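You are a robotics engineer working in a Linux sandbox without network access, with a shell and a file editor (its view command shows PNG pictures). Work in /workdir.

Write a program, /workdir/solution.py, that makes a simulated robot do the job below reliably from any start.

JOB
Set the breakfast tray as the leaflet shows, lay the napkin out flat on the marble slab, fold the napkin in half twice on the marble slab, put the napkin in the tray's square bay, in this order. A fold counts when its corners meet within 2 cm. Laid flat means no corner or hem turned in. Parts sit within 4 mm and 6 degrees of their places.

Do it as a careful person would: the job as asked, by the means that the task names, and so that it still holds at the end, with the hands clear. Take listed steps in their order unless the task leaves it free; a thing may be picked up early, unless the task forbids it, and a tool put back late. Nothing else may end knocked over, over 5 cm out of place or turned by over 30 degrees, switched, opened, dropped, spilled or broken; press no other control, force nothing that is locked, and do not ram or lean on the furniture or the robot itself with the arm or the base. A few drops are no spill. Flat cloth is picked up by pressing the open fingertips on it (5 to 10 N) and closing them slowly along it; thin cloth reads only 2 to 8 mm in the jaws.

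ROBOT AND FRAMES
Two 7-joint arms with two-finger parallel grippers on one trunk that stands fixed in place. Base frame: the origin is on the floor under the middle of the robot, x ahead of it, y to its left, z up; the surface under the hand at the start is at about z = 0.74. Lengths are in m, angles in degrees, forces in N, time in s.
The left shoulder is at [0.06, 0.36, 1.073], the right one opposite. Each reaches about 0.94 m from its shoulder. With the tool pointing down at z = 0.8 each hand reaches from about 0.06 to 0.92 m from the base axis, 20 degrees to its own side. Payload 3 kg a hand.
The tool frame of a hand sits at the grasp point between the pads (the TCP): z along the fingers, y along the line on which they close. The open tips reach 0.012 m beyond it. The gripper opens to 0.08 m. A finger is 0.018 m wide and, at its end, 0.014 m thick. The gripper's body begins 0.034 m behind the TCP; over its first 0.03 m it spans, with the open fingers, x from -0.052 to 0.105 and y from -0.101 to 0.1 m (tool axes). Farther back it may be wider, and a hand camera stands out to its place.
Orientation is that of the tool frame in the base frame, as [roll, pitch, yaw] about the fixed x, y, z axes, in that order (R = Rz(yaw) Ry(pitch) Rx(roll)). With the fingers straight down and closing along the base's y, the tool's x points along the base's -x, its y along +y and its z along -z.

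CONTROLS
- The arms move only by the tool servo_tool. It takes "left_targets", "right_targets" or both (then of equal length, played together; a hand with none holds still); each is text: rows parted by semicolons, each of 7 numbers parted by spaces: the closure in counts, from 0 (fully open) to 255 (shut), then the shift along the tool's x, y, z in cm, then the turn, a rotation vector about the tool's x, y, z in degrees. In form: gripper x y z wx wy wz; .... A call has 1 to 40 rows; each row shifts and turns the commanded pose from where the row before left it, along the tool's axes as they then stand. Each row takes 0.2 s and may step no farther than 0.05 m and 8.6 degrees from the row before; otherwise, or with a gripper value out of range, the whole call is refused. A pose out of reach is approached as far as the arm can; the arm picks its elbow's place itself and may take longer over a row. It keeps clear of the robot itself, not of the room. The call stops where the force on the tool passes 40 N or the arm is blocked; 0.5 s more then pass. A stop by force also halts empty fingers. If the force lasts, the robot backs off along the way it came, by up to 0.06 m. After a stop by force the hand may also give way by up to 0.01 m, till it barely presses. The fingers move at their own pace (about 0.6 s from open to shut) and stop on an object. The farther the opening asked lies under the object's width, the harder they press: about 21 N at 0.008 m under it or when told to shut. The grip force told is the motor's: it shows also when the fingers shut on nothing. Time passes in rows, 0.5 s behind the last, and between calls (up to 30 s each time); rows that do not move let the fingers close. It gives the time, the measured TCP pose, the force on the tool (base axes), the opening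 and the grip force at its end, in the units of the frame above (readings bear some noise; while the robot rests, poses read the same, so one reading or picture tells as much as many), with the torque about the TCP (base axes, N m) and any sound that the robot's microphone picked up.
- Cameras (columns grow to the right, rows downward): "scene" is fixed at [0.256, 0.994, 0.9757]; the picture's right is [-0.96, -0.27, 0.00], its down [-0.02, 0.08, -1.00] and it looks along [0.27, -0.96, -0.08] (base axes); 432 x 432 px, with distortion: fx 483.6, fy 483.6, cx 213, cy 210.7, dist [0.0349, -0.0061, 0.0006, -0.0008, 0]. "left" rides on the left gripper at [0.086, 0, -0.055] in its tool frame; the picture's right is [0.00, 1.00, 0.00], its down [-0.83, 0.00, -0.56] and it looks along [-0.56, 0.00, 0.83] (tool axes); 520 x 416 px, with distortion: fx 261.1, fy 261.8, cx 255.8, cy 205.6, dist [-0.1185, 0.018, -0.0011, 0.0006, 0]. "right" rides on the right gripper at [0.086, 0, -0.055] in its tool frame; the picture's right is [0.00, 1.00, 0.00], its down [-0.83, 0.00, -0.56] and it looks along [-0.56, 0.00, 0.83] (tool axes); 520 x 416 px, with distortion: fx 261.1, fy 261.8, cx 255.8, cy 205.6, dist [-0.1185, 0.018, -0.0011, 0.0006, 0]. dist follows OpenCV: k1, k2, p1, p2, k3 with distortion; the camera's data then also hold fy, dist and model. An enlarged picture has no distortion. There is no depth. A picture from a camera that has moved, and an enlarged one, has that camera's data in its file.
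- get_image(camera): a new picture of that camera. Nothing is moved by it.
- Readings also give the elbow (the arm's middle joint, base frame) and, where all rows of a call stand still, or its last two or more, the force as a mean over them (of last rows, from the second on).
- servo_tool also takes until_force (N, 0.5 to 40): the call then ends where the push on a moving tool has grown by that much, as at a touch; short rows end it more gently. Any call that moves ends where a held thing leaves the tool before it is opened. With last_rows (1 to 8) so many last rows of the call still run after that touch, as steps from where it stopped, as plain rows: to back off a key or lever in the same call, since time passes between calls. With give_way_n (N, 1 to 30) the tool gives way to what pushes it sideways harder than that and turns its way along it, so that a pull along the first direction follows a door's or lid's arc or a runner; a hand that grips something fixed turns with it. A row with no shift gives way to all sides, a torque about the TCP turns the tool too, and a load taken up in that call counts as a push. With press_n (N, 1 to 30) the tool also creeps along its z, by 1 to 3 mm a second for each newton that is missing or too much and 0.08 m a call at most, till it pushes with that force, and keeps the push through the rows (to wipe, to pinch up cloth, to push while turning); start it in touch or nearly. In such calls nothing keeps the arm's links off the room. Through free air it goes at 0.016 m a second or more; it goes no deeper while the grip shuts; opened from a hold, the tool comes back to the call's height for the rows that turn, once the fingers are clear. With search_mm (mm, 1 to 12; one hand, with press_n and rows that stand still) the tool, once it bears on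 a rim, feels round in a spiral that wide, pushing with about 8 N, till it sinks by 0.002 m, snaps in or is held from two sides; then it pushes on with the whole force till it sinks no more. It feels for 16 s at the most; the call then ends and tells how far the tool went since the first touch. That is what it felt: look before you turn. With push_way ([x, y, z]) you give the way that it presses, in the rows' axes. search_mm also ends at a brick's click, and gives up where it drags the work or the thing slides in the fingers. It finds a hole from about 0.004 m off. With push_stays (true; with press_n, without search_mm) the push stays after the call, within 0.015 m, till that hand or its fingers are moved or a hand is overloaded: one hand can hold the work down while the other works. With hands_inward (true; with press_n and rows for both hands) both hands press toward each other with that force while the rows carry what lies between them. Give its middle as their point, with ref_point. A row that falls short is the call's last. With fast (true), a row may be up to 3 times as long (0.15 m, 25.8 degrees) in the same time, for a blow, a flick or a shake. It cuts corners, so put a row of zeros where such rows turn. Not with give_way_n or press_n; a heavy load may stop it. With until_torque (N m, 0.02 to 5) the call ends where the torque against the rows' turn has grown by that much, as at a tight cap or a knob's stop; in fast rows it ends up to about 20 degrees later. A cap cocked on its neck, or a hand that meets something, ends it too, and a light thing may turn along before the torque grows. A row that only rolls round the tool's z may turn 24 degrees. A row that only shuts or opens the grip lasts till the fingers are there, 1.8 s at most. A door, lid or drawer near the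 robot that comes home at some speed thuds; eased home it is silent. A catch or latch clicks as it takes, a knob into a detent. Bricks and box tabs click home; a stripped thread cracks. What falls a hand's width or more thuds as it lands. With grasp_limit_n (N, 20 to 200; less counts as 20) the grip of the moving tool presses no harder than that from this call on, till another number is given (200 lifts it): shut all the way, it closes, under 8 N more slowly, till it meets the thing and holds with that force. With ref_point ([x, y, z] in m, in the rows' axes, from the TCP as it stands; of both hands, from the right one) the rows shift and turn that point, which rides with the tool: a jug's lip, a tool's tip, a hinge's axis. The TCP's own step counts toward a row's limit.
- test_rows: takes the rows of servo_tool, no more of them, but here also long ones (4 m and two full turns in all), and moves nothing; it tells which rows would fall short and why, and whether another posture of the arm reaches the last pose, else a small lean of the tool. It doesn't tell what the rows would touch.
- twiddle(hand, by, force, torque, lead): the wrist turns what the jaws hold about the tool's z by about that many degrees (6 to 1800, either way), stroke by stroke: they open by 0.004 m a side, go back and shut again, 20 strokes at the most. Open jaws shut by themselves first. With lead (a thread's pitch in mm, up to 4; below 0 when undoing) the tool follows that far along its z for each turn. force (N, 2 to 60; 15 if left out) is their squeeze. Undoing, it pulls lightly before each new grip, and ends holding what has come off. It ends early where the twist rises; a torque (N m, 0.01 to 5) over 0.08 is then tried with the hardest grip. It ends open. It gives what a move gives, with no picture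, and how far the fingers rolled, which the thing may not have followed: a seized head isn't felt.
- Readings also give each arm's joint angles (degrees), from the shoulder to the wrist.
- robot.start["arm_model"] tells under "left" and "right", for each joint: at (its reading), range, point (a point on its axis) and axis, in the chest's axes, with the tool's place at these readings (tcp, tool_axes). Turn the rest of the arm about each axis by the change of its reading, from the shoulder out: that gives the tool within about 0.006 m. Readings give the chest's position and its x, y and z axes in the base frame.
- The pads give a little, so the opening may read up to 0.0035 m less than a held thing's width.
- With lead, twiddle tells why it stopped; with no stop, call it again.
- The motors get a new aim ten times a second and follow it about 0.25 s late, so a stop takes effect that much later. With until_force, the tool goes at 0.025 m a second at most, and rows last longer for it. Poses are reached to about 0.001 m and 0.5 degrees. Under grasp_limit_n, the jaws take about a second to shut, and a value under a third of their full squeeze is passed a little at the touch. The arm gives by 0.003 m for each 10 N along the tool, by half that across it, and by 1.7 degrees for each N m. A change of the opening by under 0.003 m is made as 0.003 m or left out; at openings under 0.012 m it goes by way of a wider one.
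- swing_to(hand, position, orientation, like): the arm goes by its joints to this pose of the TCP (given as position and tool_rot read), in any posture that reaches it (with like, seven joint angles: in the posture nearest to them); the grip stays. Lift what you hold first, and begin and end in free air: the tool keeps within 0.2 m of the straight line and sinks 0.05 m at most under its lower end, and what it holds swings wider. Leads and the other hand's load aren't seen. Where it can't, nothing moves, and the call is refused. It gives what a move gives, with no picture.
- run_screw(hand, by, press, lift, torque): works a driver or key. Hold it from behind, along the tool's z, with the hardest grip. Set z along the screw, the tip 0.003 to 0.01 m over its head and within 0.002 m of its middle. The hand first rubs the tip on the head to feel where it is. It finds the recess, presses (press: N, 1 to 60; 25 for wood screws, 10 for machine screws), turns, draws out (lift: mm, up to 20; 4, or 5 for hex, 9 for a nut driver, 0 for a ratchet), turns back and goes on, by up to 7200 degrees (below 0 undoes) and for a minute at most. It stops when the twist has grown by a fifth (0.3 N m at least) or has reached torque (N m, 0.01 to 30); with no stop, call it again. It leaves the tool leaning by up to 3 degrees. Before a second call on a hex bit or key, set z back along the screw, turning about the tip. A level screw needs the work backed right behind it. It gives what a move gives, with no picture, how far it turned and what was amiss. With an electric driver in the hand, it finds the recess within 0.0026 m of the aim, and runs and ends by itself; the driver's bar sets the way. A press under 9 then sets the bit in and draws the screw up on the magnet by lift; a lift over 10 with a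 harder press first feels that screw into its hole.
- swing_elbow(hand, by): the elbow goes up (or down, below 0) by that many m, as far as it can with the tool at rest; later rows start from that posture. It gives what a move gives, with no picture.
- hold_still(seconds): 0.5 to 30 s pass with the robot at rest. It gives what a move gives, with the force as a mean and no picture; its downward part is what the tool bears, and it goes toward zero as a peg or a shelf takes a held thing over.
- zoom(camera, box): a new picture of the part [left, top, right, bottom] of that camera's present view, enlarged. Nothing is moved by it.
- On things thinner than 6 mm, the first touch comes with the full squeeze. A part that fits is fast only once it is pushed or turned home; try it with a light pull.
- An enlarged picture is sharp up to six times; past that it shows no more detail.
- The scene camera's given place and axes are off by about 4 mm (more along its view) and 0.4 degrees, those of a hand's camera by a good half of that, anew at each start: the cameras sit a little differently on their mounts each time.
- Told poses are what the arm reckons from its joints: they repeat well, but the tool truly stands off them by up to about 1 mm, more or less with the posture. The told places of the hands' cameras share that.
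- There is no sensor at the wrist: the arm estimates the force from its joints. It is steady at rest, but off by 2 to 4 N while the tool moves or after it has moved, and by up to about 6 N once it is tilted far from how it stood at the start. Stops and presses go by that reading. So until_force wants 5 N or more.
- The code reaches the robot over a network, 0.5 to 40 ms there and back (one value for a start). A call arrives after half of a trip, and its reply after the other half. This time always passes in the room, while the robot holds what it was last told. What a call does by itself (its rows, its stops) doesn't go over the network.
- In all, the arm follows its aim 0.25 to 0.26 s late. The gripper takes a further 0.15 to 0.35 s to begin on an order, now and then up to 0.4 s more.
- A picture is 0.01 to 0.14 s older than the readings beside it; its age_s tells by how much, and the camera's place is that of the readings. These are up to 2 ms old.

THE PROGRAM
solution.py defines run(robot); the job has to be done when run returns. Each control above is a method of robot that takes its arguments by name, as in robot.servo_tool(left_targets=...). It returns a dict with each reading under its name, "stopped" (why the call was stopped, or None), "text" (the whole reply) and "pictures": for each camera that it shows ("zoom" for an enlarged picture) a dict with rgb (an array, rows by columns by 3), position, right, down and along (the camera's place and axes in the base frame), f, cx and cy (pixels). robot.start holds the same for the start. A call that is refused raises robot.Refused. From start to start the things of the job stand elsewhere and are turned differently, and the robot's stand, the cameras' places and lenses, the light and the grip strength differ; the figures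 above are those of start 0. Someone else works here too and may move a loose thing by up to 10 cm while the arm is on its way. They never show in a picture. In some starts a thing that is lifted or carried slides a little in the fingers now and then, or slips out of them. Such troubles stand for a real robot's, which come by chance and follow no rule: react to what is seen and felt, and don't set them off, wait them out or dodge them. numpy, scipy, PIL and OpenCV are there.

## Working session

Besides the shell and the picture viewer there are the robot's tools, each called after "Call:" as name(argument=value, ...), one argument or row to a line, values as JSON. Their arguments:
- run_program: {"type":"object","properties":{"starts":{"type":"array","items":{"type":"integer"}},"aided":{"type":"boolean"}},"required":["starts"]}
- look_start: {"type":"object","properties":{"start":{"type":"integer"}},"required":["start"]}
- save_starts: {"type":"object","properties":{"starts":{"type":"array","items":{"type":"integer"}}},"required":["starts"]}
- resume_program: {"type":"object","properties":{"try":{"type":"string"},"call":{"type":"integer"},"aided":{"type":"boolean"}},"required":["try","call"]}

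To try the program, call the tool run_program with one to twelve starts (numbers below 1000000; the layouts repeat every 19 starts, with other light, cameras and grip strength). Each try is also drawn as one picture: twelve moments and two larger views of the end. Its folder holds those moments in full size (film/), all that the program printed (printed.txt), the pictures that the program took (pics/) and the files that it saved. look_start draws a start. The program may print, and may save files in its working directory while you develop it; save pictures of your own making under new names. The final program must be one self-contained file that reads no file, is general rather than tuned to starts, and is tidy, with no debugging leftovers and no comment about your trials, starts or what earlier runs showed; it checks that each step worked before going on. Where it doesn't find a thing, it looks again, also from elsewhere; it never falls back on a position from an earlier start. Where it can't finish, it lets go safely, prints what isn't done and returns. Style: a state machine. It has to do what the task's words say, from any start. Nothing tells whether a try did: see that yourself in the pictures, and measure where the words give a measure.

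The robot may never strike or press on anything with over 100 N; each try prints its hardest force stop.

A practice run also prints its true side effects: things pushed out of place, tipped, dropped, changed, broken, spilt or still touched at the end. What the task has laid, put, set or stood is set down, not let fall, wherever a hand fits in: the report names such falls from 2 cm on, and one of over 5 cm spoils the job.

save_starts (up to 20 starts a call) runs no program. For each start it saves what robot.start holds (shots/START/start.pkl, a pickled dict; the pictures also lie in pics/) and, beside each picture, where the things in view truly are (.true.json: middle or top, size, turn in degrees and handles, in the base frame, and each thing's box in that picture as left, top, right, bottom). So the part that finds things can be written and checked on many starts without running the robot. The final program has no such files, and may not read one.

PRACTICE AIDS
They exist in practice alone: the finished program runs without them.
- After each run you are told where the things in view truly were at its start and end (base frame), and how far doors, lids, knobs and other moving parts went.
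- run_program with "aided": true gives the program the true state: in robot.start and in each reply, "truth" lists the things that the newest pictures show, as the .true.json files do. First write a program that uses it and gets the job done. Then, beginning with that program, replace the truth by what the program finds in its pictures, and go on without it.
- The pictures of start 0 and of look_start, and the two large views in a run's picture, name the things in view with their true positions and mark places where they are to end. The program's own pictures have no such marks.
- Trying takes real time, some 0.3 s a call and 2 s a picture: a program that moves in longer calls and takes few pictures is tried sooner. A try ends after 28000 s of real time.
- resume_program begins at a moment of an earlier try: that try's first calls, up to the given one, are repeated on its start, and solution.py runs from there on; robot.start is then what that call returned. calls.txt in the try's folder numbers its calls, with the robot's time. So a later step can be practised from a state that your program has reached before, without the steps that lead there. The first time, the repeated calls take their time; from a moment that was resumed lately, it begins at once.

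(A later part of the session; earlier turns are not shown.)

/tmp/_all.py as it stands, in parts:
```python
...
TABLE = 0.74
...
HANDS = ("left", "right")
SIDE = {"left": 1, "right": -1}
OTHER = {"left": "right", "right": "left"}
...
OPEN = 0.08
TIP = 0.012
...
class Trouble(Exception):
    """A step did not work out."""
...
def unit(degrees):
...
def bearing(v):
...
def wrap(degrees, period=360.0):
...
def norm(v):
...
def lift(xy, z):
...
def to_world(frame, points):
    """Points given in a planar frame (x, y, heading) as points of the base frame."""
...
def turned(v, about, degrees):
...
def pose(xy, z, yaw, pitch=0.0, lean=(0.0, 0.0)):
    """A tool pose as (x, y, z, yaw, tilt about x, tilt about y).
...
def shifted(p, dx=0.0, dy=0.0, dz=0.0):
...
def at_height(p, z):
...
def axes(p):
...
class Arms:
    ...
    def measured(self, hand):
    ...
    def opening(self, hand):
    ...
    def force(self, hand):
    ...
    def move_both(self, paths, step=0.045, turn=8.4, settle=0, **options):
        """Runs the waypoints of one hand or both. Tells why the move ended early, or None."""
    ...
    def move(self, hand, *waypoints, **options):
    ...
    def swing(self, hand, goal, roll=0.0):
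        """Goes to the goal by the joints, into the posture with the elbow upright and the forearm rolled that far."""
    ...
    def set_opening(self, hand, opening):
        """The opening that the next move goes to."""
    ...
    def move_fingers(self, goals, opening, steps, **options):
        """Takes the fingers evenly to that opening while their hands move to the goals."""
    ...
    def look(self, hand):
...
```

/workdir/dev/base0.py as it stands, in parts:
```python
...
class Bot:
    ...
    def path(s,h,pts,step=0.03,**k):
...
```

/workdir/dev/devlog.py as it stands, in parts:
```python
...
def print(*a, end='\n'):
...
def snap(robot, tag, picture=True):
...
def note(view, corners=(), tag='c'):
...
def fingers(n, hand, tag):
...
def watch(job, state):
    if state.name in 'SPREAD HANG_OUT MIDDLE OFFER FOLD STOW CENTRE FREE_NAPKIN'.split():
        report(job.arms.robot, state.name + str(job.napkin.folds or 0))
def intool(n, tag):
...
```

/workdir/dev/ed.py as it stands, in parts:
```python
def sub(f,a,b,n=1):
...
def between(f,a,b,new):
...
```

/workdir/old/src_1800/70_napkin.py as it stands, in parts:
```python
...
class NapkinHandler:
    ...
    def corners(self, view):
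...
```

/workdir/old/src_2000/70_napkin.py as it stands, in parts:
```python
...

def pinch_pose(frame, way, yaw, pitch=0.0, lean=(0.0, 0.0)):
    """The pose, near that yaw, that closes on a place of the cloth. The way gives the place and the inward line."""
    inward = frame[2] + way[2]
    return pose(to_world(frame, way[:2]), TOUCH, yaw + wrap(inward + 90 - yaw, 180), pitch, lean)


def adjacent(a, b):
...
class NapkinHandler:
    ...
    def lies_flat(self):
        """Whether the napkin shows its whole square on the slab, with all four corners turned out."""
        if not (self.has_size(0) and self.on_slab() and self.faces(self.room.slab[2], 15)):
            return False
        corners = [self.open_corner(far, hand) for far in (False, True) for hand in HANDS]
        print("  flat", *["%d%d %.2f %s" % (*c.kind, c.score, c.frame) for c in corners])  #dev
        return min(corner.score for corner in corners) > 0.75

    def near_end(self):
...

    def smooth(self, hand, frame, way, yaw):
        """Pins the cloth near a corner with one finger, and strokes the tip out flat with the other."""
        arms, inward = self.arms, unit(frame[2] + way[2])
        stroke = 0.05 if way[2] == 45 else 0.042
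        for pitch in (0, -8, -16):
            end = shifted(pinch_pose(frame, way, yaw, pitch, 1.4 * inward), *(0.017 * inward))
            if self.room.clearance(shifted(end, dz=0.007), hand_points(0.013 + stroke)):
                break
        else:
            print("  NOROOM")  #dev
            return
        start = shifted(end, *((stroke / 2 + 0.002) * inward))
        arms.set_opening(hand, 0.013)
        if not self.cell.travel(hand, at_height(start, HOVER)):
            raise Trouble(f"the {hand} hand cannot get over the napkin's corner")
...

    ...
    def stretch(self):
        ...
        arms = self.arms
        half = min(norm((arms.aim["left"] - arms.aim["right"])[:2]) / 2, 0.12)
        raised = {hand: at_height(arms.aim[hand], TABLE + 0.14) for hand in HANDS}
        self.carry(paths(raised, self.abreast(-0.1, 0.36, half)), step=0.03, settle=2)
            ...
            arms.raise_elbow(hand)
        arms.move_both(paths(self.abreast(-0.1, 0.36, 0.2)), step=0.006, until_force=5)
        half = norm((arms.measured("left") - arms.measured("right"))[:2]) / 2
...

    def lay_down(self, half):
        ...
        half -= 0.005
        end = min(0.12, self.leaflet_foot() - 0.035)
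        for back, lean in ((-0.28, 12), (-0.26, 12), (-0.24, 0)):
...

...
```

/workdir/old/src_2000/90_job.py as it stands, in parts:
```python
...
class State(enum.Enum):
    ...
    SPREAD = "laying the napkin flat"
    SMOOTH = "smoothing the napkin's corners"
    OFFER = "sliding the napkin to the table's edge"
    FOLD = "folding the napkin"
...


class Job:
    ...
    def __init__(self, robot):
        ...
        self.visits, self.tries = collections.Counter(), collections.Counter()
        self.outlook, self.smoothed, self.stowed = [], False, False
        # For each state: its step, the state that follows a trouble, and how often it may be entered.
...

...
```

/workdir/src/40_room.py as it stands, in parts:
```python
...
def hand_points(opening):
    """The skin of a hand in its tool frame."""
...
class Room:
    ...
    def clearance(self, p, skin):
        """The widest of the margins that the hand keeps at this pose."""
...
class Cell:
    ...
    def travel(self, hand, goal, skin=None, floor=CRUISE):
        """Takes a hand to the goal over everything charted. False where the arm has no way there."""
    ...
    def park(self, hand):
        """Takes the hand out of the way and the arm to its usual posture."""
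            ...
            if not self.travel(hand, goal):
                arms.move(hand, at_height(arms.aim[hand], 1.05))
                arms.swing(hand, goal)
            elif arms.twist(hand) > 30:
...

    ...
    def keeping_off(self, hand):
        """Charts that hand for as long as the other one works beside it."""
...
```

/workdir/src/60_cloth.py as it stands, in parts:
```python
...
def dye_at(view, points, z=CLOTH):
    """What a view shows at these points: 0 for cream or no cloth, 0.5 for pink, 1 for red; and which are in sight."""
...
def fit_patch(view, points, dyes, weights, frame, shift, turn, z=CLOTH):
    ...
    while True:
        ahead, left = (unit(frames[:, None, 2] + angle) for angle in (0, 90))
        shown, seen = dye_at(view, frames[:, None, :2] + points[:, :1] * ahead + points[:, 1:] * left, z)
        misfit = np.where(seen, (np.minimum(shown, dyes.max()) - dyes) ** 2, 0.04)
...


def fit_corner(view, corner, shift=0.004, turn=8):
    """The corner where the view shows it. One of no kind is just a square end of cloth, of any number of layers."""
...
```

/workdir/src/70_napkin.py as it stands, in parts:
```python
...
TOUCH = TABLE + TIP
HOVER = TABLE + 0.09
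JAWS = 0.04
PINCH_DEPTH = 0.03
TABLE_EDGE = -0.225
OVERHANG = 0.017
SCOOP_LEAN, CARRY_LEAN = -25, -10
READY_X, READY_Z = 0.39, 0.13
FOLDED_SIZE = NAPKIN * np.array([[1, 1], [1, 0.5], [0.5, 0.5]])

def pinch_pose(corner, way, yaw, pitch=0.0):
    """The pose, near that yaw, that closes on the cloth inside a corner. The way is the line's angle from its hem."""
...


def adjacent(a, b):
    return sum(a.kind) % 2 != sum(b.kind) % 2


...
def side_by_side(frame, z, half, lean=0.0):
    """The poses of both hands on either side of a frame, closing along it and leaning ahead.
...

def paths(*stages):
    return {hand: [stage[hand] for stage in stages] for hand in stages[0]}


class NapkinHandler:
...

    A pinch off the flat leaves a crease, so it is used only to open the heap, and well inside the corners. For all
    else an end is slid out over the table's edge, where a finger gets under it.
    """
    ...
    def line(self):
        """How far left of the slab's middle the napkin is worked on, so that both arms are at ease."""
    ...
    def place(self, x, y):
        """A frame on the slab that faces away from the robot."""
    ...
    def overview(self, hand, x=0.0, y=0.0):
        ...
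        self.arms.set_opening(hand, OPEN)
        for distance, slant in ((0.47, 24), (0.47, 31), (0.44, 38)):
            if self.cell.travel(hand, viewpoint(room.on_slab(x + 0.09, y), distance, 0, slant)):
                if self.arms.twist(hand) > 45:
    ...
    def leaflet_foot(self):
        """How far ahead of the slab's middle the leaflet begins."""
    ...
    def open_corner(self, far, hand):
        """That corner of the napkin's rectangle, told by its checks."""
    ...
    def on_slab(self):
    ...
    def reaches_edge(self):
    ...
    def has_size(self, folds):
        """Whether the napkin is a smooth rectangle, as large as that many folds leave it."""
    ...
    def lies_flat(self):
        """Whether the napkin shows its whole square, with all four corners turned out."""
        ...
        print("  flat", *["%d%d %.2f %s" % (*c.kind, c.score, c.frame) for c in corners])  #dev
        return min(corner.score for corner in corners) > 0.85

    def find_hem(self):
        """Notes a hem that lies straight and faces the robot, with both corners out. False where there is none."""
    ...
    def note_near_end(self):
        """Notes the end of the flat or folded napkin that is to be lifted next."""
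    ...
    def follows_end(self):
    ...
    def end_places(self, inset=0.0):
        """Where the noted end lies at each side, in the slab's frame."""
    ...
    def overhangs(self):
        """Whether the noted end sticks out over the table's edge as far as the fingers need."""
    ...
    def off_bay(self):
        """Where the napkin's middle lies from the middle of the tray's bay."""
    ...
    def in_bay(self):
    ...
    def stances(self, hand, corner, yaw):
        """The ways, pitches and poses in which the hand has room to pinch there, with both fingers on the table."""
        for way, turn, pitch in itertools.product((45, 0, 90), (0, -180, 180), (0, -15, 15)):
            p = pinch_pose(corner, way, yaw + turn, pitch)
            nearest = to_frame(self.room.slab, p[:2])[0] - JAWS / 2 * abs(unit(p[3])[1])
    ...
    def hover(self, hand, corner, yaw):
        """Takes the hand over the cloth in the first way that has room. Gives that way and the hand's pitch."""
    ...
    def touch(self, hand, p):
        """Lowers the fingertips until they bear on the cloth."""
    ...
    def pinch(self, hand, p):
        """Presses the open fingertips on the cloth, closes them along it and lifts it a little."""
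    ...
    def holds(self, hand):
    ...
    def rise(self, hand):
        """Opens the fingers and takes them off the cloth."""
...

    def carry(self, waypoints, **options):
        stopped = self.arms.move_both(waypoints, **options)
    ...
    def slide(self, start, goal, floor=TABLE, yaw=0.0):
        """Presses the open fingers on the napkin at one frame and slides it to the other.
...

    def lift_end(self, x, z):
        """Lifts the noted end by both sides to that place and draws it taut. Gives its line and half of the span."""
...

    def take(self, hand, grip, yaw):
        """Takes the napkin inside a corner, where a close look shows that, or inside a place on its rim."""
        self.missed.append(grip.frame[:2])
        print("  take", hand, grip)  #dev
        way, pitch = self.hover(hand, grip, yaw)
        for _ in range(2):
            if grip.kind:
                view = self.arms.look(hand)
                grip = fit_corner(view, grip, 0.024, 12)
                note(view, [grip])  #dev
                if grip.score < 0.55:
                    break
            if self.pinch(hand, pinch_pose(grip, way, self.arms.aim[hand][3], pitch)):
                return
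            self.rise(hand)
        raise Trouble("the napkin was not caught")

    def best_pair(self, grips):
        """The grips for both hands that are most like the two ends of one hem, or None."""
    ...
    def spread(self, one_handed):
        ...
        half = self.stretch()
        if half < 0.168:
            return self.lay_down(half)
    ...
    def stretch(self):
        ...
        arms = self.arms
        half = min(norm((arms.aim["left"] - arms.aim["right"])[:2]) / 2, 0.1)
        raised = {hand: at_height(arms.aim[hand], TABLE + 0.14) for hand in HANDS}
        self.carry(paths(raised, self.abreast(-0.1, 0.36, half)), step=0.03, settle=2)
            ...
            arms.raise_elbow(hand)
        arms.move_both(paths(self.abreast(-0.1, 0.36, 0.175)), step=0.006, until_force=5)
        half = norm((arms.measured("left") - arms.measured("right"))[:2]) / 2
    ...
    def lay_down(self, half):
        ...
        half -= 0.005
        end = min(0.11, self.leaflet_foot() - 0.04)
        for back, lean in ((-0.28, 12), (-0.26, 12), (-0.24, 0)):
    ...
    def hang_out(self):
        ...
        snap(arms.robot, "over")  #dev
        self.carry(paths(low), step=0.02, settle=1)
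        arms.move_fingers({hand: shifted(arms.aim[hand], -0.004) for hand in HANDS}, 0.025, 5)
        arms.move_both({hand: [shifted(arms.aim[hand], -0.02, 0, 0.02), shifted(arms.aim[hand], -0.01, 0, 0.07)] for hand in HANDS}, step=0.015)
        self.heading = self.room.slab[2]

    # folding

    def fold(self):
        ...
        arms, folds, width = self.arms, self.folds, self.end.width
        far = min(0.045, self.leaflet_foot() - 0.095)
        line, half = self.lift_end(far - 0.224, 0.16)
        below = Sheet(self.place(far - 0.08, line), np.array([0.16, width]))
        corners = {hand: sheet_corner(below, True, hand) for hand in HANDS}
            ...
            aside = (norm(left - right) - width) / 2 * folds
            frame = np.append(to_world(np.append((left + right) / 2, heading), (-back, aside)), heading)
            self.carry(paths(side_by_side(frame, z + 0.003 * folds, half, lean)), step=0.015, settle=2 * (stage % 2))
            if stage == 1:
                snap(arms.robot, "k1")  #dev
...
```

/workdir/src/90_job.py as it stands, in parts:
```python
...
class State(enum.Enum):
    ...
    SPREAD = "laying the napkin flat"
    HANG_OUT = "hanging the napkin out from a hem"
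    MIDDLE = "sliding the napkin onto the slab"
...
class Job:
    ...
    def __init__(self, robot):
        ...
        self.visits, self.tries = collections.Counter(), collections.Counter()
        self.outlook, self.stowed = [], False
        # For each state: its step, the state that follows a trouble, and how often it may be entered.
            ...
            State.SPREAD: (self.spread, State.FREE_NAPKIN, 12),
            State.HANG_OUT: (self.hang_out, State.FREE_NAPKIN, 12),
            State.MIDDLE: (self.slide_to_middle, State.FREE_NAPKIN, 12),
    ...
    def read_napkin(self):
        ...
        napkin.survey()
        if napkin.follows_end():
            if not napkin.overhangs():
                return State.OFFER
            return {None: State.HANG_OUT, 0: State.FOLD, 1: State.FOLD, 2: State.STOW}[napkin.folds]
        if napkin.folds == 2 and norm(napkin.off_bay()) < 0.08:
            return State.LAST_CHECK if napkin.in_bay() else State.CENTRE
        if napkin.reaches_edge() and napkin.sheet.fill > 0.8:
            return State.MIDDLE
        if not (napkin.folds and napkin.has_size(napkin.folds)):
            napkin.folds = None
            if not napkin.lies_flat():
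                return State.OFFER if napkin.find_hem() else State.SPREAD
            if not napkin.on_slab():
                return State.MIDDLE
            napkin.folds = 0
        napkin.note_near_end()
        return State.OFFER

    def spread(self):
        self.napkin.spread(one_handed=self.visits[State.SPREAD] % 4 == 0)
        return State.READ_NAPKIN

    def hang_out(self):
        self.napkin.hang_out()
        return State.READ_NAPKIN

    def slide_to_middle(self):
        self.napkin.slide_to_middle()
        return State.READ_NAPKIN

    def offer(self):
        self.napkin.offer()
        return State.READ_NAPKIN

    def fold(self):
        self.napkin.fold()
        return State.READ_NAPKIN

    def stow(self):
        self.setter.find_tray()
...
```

```bash
cd /workdir && cp -r src old/src_2100 && python3 - <<'E'
import sys; sys.path.insert(0,'dev')
from ed import *
old=open('old/src_2000/70_napkin.py').read()
def cut(a,b): return old[old.index(a):old.index(b,old.index(a))]
F='70_napkin.py'
sub(F,"PINCH_DEPTH = 0.03\n","PINCH_WAYS = ((0.01, 0.01, 45), (0.012, 0.007, 0), (0.007, 0.012, 90))\n")
sub(F,"SCOOP_LEAN, CARRY_LEAN = -25, -10","SCOOP_LEAN, CARRY_LEAN = -30, -10")
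between(F,"def pinch_pose","def adjacent",'''def pinch_pose(frame, way, yaw, pitch=0.0, lean=(0.0, 0.0)):
    """The pose, near that yaw, that closes on a corner. The way gives the place from its tip and the inward line."""
    return pose(to_world(frame, way[:2]), TOUCH, yaw + wrap(frame[2] + way[2] + 90 - yaw, 180), pitch, lean)


''')
sub(F,'''so it is used only to open the heap, and well inside the corners. For all
    else an end is slid out over the table's edge, where a finger gets under it.''','''so it is used only to open the heap. For all else an end is slid out
    over the table's edge, where a finger gets under it.''')
sub(F,"for corner in corners) > 0.85\n","for corner in corners) > 0.75\n")
sub(F,'''itertools.product((45, 0, 90), (0, -180, 180), (0, -15, 15)):
            p = pinch_pose(corner, way''','''itertools.product(PINCH_WAYS, (0, -180, 180), (0, -15, 15)):
            p = pinch_pose(corner.frame, way''')
between(F,"    def take(self","    def best_pair",'''    def take(self, hand, grip, yaw):
        """Takes the napkin by a corner, where a close look shows that, or by a place on its rim, each time deeper in."""
        self.missed.append(grip.frame[:2])
        print("  take", hand, grip)  #dev
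        way, pitch = self.hover(hand, grip, yaw)
        for depth in (0.0, 0.008, 0.016):
            if grip.kind:
                view = self.arms.look(hand)
                grip, depth = fit_corner(view, grip, 0.024, 12), 0.0
                note(view, [grip])  #dev
                if grip.score < 0.55:
                    break
            if self.pinch(hand, pinch_pose(grip.frame, np.add(way, (depth, depth, 0)), self.arms.aim[hand][3], pitch)):
                return
            self.rise(hand)
        raise Trouble("the napkin was not caught")

''')
sub(F,"if half < 0.168:","if 0.12 < half < 0.195:")
sub(F,"/ 2, 0.1)\n        raised","/ 2, 0.12)\n        raised")
sub(F,"0.36, 0.175))","0.36, 0.2))")
sub(F,"end = min(0.11, self.leaflet_foot() - 0.04)","end = min(0.12, self.leaflet_foot() - 0.035)")
sub(F,"    def hang_out(self):",cut("    def smooth(self","    def carry").replace("        stroke = 0.05 if way[2] == 45 else 0.042\n","        stroke = 0.042\n") if False else '''    def smooth(self, hand, corner):
        """Pins the cloth beside a corner with one finger, and strokes the tip out flat with the other."""
        arms, stroke = self.arms, 0.042
        way = (0.011, 0.011, 0 if abs(wrap(corner.frame[2] - self.heading, 180)) > 45 else 90)
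        inward = unit(corner.frame[2] + way[2])
        ends = [shifted(pinch_pose(corner.frame, way, 0, pitch, 1.4 * inward), *(0.017 * inward)) for pitch in (0, -8, -16)]
        end = next((p for p in ends if self.room.clearance(shifted(p, dz=0.007), hand_points(0.013 + stroke))), None)
        if end is None:
            print("  NOROOM")  #dev
            return
        start = shifted(end, *((stroke / 2 + 0.002) * inward))
        arms.set_opening(hand, 0.013)
        if not self.cell.travel(hand, at_height(start, HOVER)):
            raise Trouble(f"the {hand} hand cannot get over the napkin's corner")
        self.touch(hand, start)
        arms.move_fingers({hand: at_height(end, arms.aim[hand][2])}, 0.013 + stroke, 9, press_n=4)
        print("  smooth", arms.aim[hand], arms.opening(hand), arms.force(hand))  #dev
        arms.move(hand, at_height(arms.aim[hand], HOVER), step=0.02)

    def smooth_corners(self):
        """Smooths the far corners, which have been pinched, and any other that does not lie well."""
        for hand in ("right", "left"):
            self.cell.park(OTHER[hand])
            for far in (True, False):
                corner = self.open_corner(far, hand)
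                if far or corner.score < 0.88:
                    self.smooth(hand, corner)

    def hang_out(self):''')
between(F,"        self.carry(paths(low), step=0.02, settle=1)","    # folding",'''        self.carry(paths(low), step=0.02, settle=1)
        arms.move_fingers({hand: shifted(arms.aim[hand], -0.004) for hand in HANDS}, 0.025, 5)
        clear = ({hand: shifted(arms.aim[hand], x, 0, z) for hand in HANDS} for x, z in ((-0.02, 0.02), (-0.01, 0.05)))
        arms.move_both(paths(*clear, side_by_side(self.place(-0.15, line), 0.16, half, CARRY_LEAN)), step=0.02)
        self.heading = self.room.slab[2]

''')
between(F,"    def offer(self):","    def lift_end",'''    def drag(self, start, goal, half):
        """Presses the fingers of both hands on the napkin, on either side of one frame, and draws it to the other."""
        arms = self.arms
        first, last = (side_by_side(frame, TIP + 0.003 * (self.folds or 0), half) for frame in (start, goal))
        for hand in ("right", "left"):
            arms.set_opening(hand, 0.02)
            with self.cell.keeping_off(OTHER[hand]):
                if not self.cell.travel(hand, at_height(first[hand], HOVER)):
                    raise Trouble(f"the {hand} hand cannot get over the napkin")
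            self.touch(hand, first[hand])
            lag = 0.0015 * unit(bearing(last[hand] - first[hand]))
            last[hand] = at_height(shifted(last[hand], *lag), arms.aim[hand][2])
        stopped = arms.move_both(paths(last), step=0.008, turn=4, press_n=4, settle=1)
        arms.aim = {hand: arms.measured(hand) for hand in HANDS}
        print("  drag", stopped, *[(arms.aim[h] - last[h])[:3] * 1000 for h in HANDS], arms.force("left"), arms.force("right"))  #dev
        arms.move_both({hand: [at_height(arms.aim[hand], HOVER)] for hand in HANDS}, step=0.02)
        self.heading += goal[2] - start[2]

    def offer(self):
        """Slides the napkin till the noted end sticks out over the table's edge: by its middle where it has to be turned."""
        end, self.end = self.end, None
        goal = self.place(TABLE_EDGE - OVERHANG, self.line)
        if self.folds == 2 or abs(wrap(goal[2] - end.frame[2])) > 40:
            self.slide(*(ahead(frame, FOLDED_SIZE[self.folds][0] / 2) for frame in (end.frame, goal)))
        else:
            self.drag(ahead(end.frame, 0.055), ahead(goal, 0.055), max(end.width / 2 - 0.035, 0.065))
        self.end = end._replace(frame=goal)

    def scoop(self, hands):
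        """Gets a finger of each hand under the overhanging end, lifts that on it and shuts the jaws on it."""
        arms, depth = self.arms, 0.028 - 0.003 * (self.folds or 0)
        places = self.end_places(0.015 if len(hands) == 2 else self.end.width / 2)
        leaning = side_by_side(self.place(0, self.line), 0, (places["left"] - places["right"])[1] / 2, SCOOP_LEAN)

        def with_tip_at(out, z, opening=OPEN):
            """The poses that have the lower fingertip that far out from the table's edge and that far over it."""
            poses = {}
            for hand in hands:
                _, across, along = axes(leaning[hand]).T
                tip = lift(self.room.on_slab(TABLE_EDGE - out, places[hand][1]), TABLE + z)
                poses[hand] = np.append(tip + SIDE[hand] * opening / 2 * across - TIP * along, leaning[hand][3:])
            return poses

        for hand in hands:
            ready = self.place(max(-0.17, READY_X - self.room.slab[0]), self.line)
            arms.swing(hand, side_by_side(ready, READY_Z, 0.16, SCOOP_LEAN)[hand], -120)
            arms.set_opening(hand, OPEN)
        under = [with_tip_at(*place) for place in ((0.019, -depth), (0.007, -depth), (0.007, -0.004), (0.002, 0.007))]
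        stopped = arms.move_both(paths(with_tip_at(0.042, 0.02)), step=0.03) or arms.move_both(paths(*under), step=0.006, settle=1)
        print("  joints", *[arms.reading[hand + "_joint angles"] for hand in hands], stopped)  #dev
        snap(arms.robot, "under")  #dev
        if stopped or arms.move_fingers(with_tip_at(0.002, 0.007, 0), 0, 18):
            raise Trouble("the fingers did not get under the napkin")
        intool(self, "shut")  #dev
        [fingers(self, hand, "shut") for hand in hands]  #dev
        if not all(self.holds(hand) for hand in hands):
            raise Trouble("the napkin's end was not caught")

''')
sub(F,'''        far = min(0.045, self.leaflet_foot() - 0.095)
''','''        far = min(0.045, self.leaflet_foot() - 0.095)
        deeper = {hand: TABLE_EDGE - OVERHANG - place[0] for hand, place in self.end_places().items()}
''')
sub(F,'''            self.carry(paths(side_by_side(frame, z + 0.003 * folds, half, lean)), step=0.015, settle=2 * (stage % 2))
''','''            goals = {hand: side_by_side(ahead(frame, -deeper[hand]), z + 0.003 * folds, half, lean)[hand] for hand in HANDS}
            self.carry(paths(goals), step=0.015, settle=2 * (stage % 2))
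''')
sub(F,"(-back, aside)), heading)","(-back - 0.003 * folds, aside)), heading)")
sub(F,"def paths(*stages):",'''def ahead(frame, distance):
    return np.append(to_world(frame, (distance, 0)), frame[2])


def paths(*stages):''')
sub('60_cloth.py','''        ahead, left = (unit(frames[:, None, 2] + angle) for angle in (0, 90))
        shown, seen = dye_at(view, frames[:, None, :2] + points[:, :1] * ahead + points[:, 1:] * left, z)''','''        forward, left = (unit(frames[:, None, 2] + angle) for angle in (0, 90))
        shown, seen = dye_at(view, frames[:, None, :2] + points[:, :1] * forward + points[:, 1:] * left, z)''')
sub(F,'''        for distance, slant in ((0.47, 24), (0.47, 31), (0.44, 38)):
            if self''','''        for attempt, (distance, slant) in enumerate(((0.47, 24), (0.47, 24), (0.47, 31), (0.44, 38))):
            if attempt == 1:
                self.cell.park(hand)
            if self''')
sub('40_room.py',"                arms.move(hand, at_height(arms.aim[hand], 1.05))\n",'''                x, y, z, yaw = arms.aim[hand][:4]
                arms.move(hand, at_height(arms.aim[hand], max(z, TABLE + 0.1)), pose((max(x, 0.4), y), 1.05, yaw))
''')
J='90_job.py'
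sub(J,'''    HANG_OUT = "hanging''','''    SMOOTH = "smoothing the napkin's corners"
    HANG_OUT = "hanging''')
sub(J,"            State.HANG_OUT: (","            State.SMOOTH: (self.smooth, State.FREE_NAPKIN, 24),\n            State.HANG_OUT: (")
sub(J,"self.outlook, self.stowed = [], False","self.outlook, self.smoothed, self.stowed = [], False, False")
between(J,"        if napkin.follows_end():","    def slide_to_middle",'''        if napkin.follows_end():
            if not napkin.overhangs():
                return State.OFFER
            return {None: State.HANG_OUT, 0: State.FOLD, 1: State.FOLD, 2: State.STOW}[napkin.folds]
        if napkin.folds == 2 and norm(napkin.off_bay()) < 0.08:
            return State.LAST_CHECK if napkin.in_bay() else State.CENTRE
        if self.tries[State.MIDDLE] > 2:
            return State.SPREAD
        if napkin.reaches_edge() and napkin.sheet.fill > 0.8:
            return State.MIDDLE
        if not (napkin.folds and napkin.has_size(napkin.folds)):
            napkin.folds = None
            if not self.smoothed and napkin.has_size(0):
                return State.SMOOTH
            if not napkin.lies_flat():
                return State.OFFER if self.tries[State.HANG_OUT] < 1 and napkin.find_hem() else State.SPREAD
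            if not napkin.on_slab() and not self.tries[State.MIDDLE]:
                return State.MIDDLE
            napkin.folds = 0
        napkin.note_near_end()
        return State.OFFER

    def spread(self):
        self.smoothed, self.tries[State.MIDDLE], self.tries[State.HANG_OUT] = False, 0, 0
        self.napkin.spread(one_handed=self.visits[State.SPREAD] % 4 == 0 and self.napkin.sheet.fill < 0.8)
        return State.READ_NAPKIN

    def smooth(self):
        self.smoothed = True
        self.napkin.smooth_corners()
        return State.READ_NAPKIN

    def hang_out(self):
        self.smoothed, self.tries[State.MIDDLE] = False, 0
        self.tries[State.HANG_OUT] += 1
        self.napkin.hang_out()
        return State.READ_NAPKIN

''')
sub(J,"        self.napkin.slide_to_middle()","        self.tries[State.MIDDLE] += 1\n        self.napkin.slide_to_middle()")
sub(J,"        self.napkin.fold()","        self.tries[State.MIDDLE] = 0\n        self.napkin.fold()")
E
sed -i "s/'SPREAD HANG_OUT/'SPREAD SMOOTH HANG_OUT/" dev/devlog.py; grep -n "ahead" src/*.py | grep -v '"""' | head -20; python3 dev/build.py dev/notray.py && python3 dev/lint.py; cat dev/h.py dev/x_job.py
```

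```text
src/25_outlines.py:65:    ahead, left = (lift(unit(frames[:, 2] + turn), 0) for turn in (0, 90))
src/25_outlines.py:66:    turned = edges[None, :, :2] @ np.stack([ahead, left, np.broadcast_to(UP, ahead.shape)], 1)[:, None]
src/70_napkin.py:44:def ahead(frame, distance):
src/70_napkin.py:312:            self.slide(*(ahead(frame, FOLDED_SIZE[self.folds][0] / 2) for frame in (end.frame, goal)))
src/70_napkin.py:314:            self.drag(ahead(end.frame, 0.055), ahead(goal, 0.055), max(end.width / 2 - 0.035, 0.065))
src/70_napkin.py:528:            goals = {hand: side_by_side(ahead(frame, -deeper[hand]), z + 0.003 * folds, half, lean)[hand] for hand in HANDS}
2291 lines
undefined {'VARIANTS'}
unused {'_N', '__init__'}
attrs set()
BASES = [{'name': '015_start5', 'slab': [0.6447, -0.062, 0.0], 'tray': [0.6367, -0.4055, 0.0], 'leaflet': [0.8147, -0.0407, -0.0096], 'left': [[0.0004, 0.0001, -0.0032, 0.002, 0.0022, 0.0043, -0.0004, -0.0004, 0.0], [0.1075, 0.095]], 'right': [[0.001, 0.0009, -0.0024, 0.0001, 0.0019, -0.0075, -0.0011, -0.0008, -0.0003], [0.0904, 0.1111]], 'cam': [-1.0323, -2.5075, 2.0927]}, {'name': '015_start6', 'slab': [0.6393, -0.0107, 0.3005], 'tray': [0.634, -0.3578, 0.6011], 'leaflet': [0.8322, 0.049, -0.0697], 'left': [[0.0002, -0.0018, -0.0056, -0.0007, -0.001, 0.003, -0.0002, 0.0006, 0.0002], [0.0896, 0.1131]], 'right': [[-0.002, 0.0021, 0.0028, -0.0064, 0.0036, 0.0028, -0.0002, 0.0012, -0.0002], [0.1704, 0.1563]], 'cam': [0.1967, 0.7942, 2.0574]}, {'name': '016_start14', 'slab': [0.5451, -0.0648, 0.0], 'tray': [0.5363, -0.408, 0.0], 'leaflet': [0.7175, 0.0196, 5.0152], 'left': [[0.0004, -0.0003, -0.0035, 0.0012, 0.0034, 0.0122, 0.0, 0.0007, 0.0002], [0.1252, 0.1542]], 'right': [[0.0015, 0.0002, -0.0014, 0.0001, 0.0036, -0.0068, 0.0, 0.0013, -0.0003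], [0.1298, 0.1588]], 'cam': [0.1689, 0.9631, 1.2353]}, {'name': '015_start4', 'slab': [0.5468, 0.0888, 0.3005], 'tray': [0.5413, -0.2584, 0.3005], 'leaflet': [0.6927, 0.0952, -1.4449], 'left': [[0.001, 0.0003, -0.002, 0.0023, 0.0022, -0.0084, -0.0003, -0.0004, -0.0001], [0.1063, 0.1405]], 'right': [[0.0004, -0.0018, 0.0012, 0.0001, -0.0019, -0.001, -0.0007, -0.0004, -0.0003], [0.1014, 0.1329]], 'cam': [-0.0067, 1.087, 1.5154]}, {'name': '015_start12', 'slab': [0.6412, -0.0604, 0.3005], 'tray': [0.6334, -0.4024, 0.0], 'leaflet': [0.8163, -0.0551, -4.5944], 'left': [[0.0021, 0.0007, -0.0009, 0.0023, 0.0018, 0.0025, 0.0004, -0.0005, 0.0001], [0.1192, 0.1276]], 'right': [[0.001, 0.0017, -0.0029, -0.0043, 0.0027, -0.0033, 0.0006, -0.0012, -0.0001], [0.1388, 0.1407]], 'cam': [0.0118, 0.71, 2.2512]}, {'name': '015_start13', 'slab': [0.5451, -0.0577, 0.0], 'tray': [0.538, -0.404, 0.3005], 'leaflet': [0.7167, -0.0489, 0.0], 'left': [[0.0008, -0.0016, 0.0031, -0.0012, -0.0003, -0.0011, -0.0003, -0.0003, -0.0], [0.1196, 0.1339]], 'right': [[-0.001, -0.0002, 0.0023, 0.002, -0.001, -0.005, -0.0011, -0.0004, -0.0002], [0.1362, 0.119]], 'cam': [-1.0906, -2.4385, 2.2146]}]
def harness(robot):
    if 'left_position' not in robot.start or 'left_joint angles' not in robot.start:
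        robot.start = robot.hold_still(seconds=0.5)
    cell = Cell(robot); a, r = cell.arms, cell.room
    for h in HANDS:
        if a.reading[h + '_gripper_force'] > 5: a.closure[h] = 255
    _SC['p'] = p = robot.get_image(camera='scene')['pictures']['scene']
    e = min(BASES, key=lambda e: norm(np.subtract(e['cam'], p['position'])))
    r.slab, r.tray, r.leaflet = (np.array(e[k]) for k in ('slab', 'tray', 'leaflet')); _SC['S'] = r.slab
    for h in HANDS: a.correction[h], a.white[h] = map(np.array, e[h])
    for n, (x, y, _) in WELLS.items(): r.parts[n] = (lift(to_world(r.tray, [x, y]), TRAY_FLOOR), UP)
    r.chart(); print('BASE', e['name'], r.slab, r.leaflet)
    return cell, NapkinHandler(cell)
def run(robot):
    cell, n = harness(robot); job = Job(robot); job.cell, job.arms, job.room, job.napkin = cell, cell.arms, cell.room, n
    job.setter = TraySetter(cell); job.setter.find_tray = lambda: 0
    job.smoothed = True; n.folds = globals().get('FOLDS'); n.heading = globals().get('HEADING', 0.0)
    state, k = State.READ_NAPKIN, 0
    while state not in (State.LAST_CHECK, State.FREE_NAPKIN) and k < globals().get('STEPS', 22):
        k += 1; step, after, _ = job.states[state]; job.visits[state] += 1
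        print('==', state.name, job.arms.reading['clock']); before = state
        try:
            state = step(); watch(job, before)
        except Trouble as t:
            print('Trouble', t); state = after
        if state is State.SPREAD and not globals().get('MAY_SPREAD'): break
    print('END', state)
```

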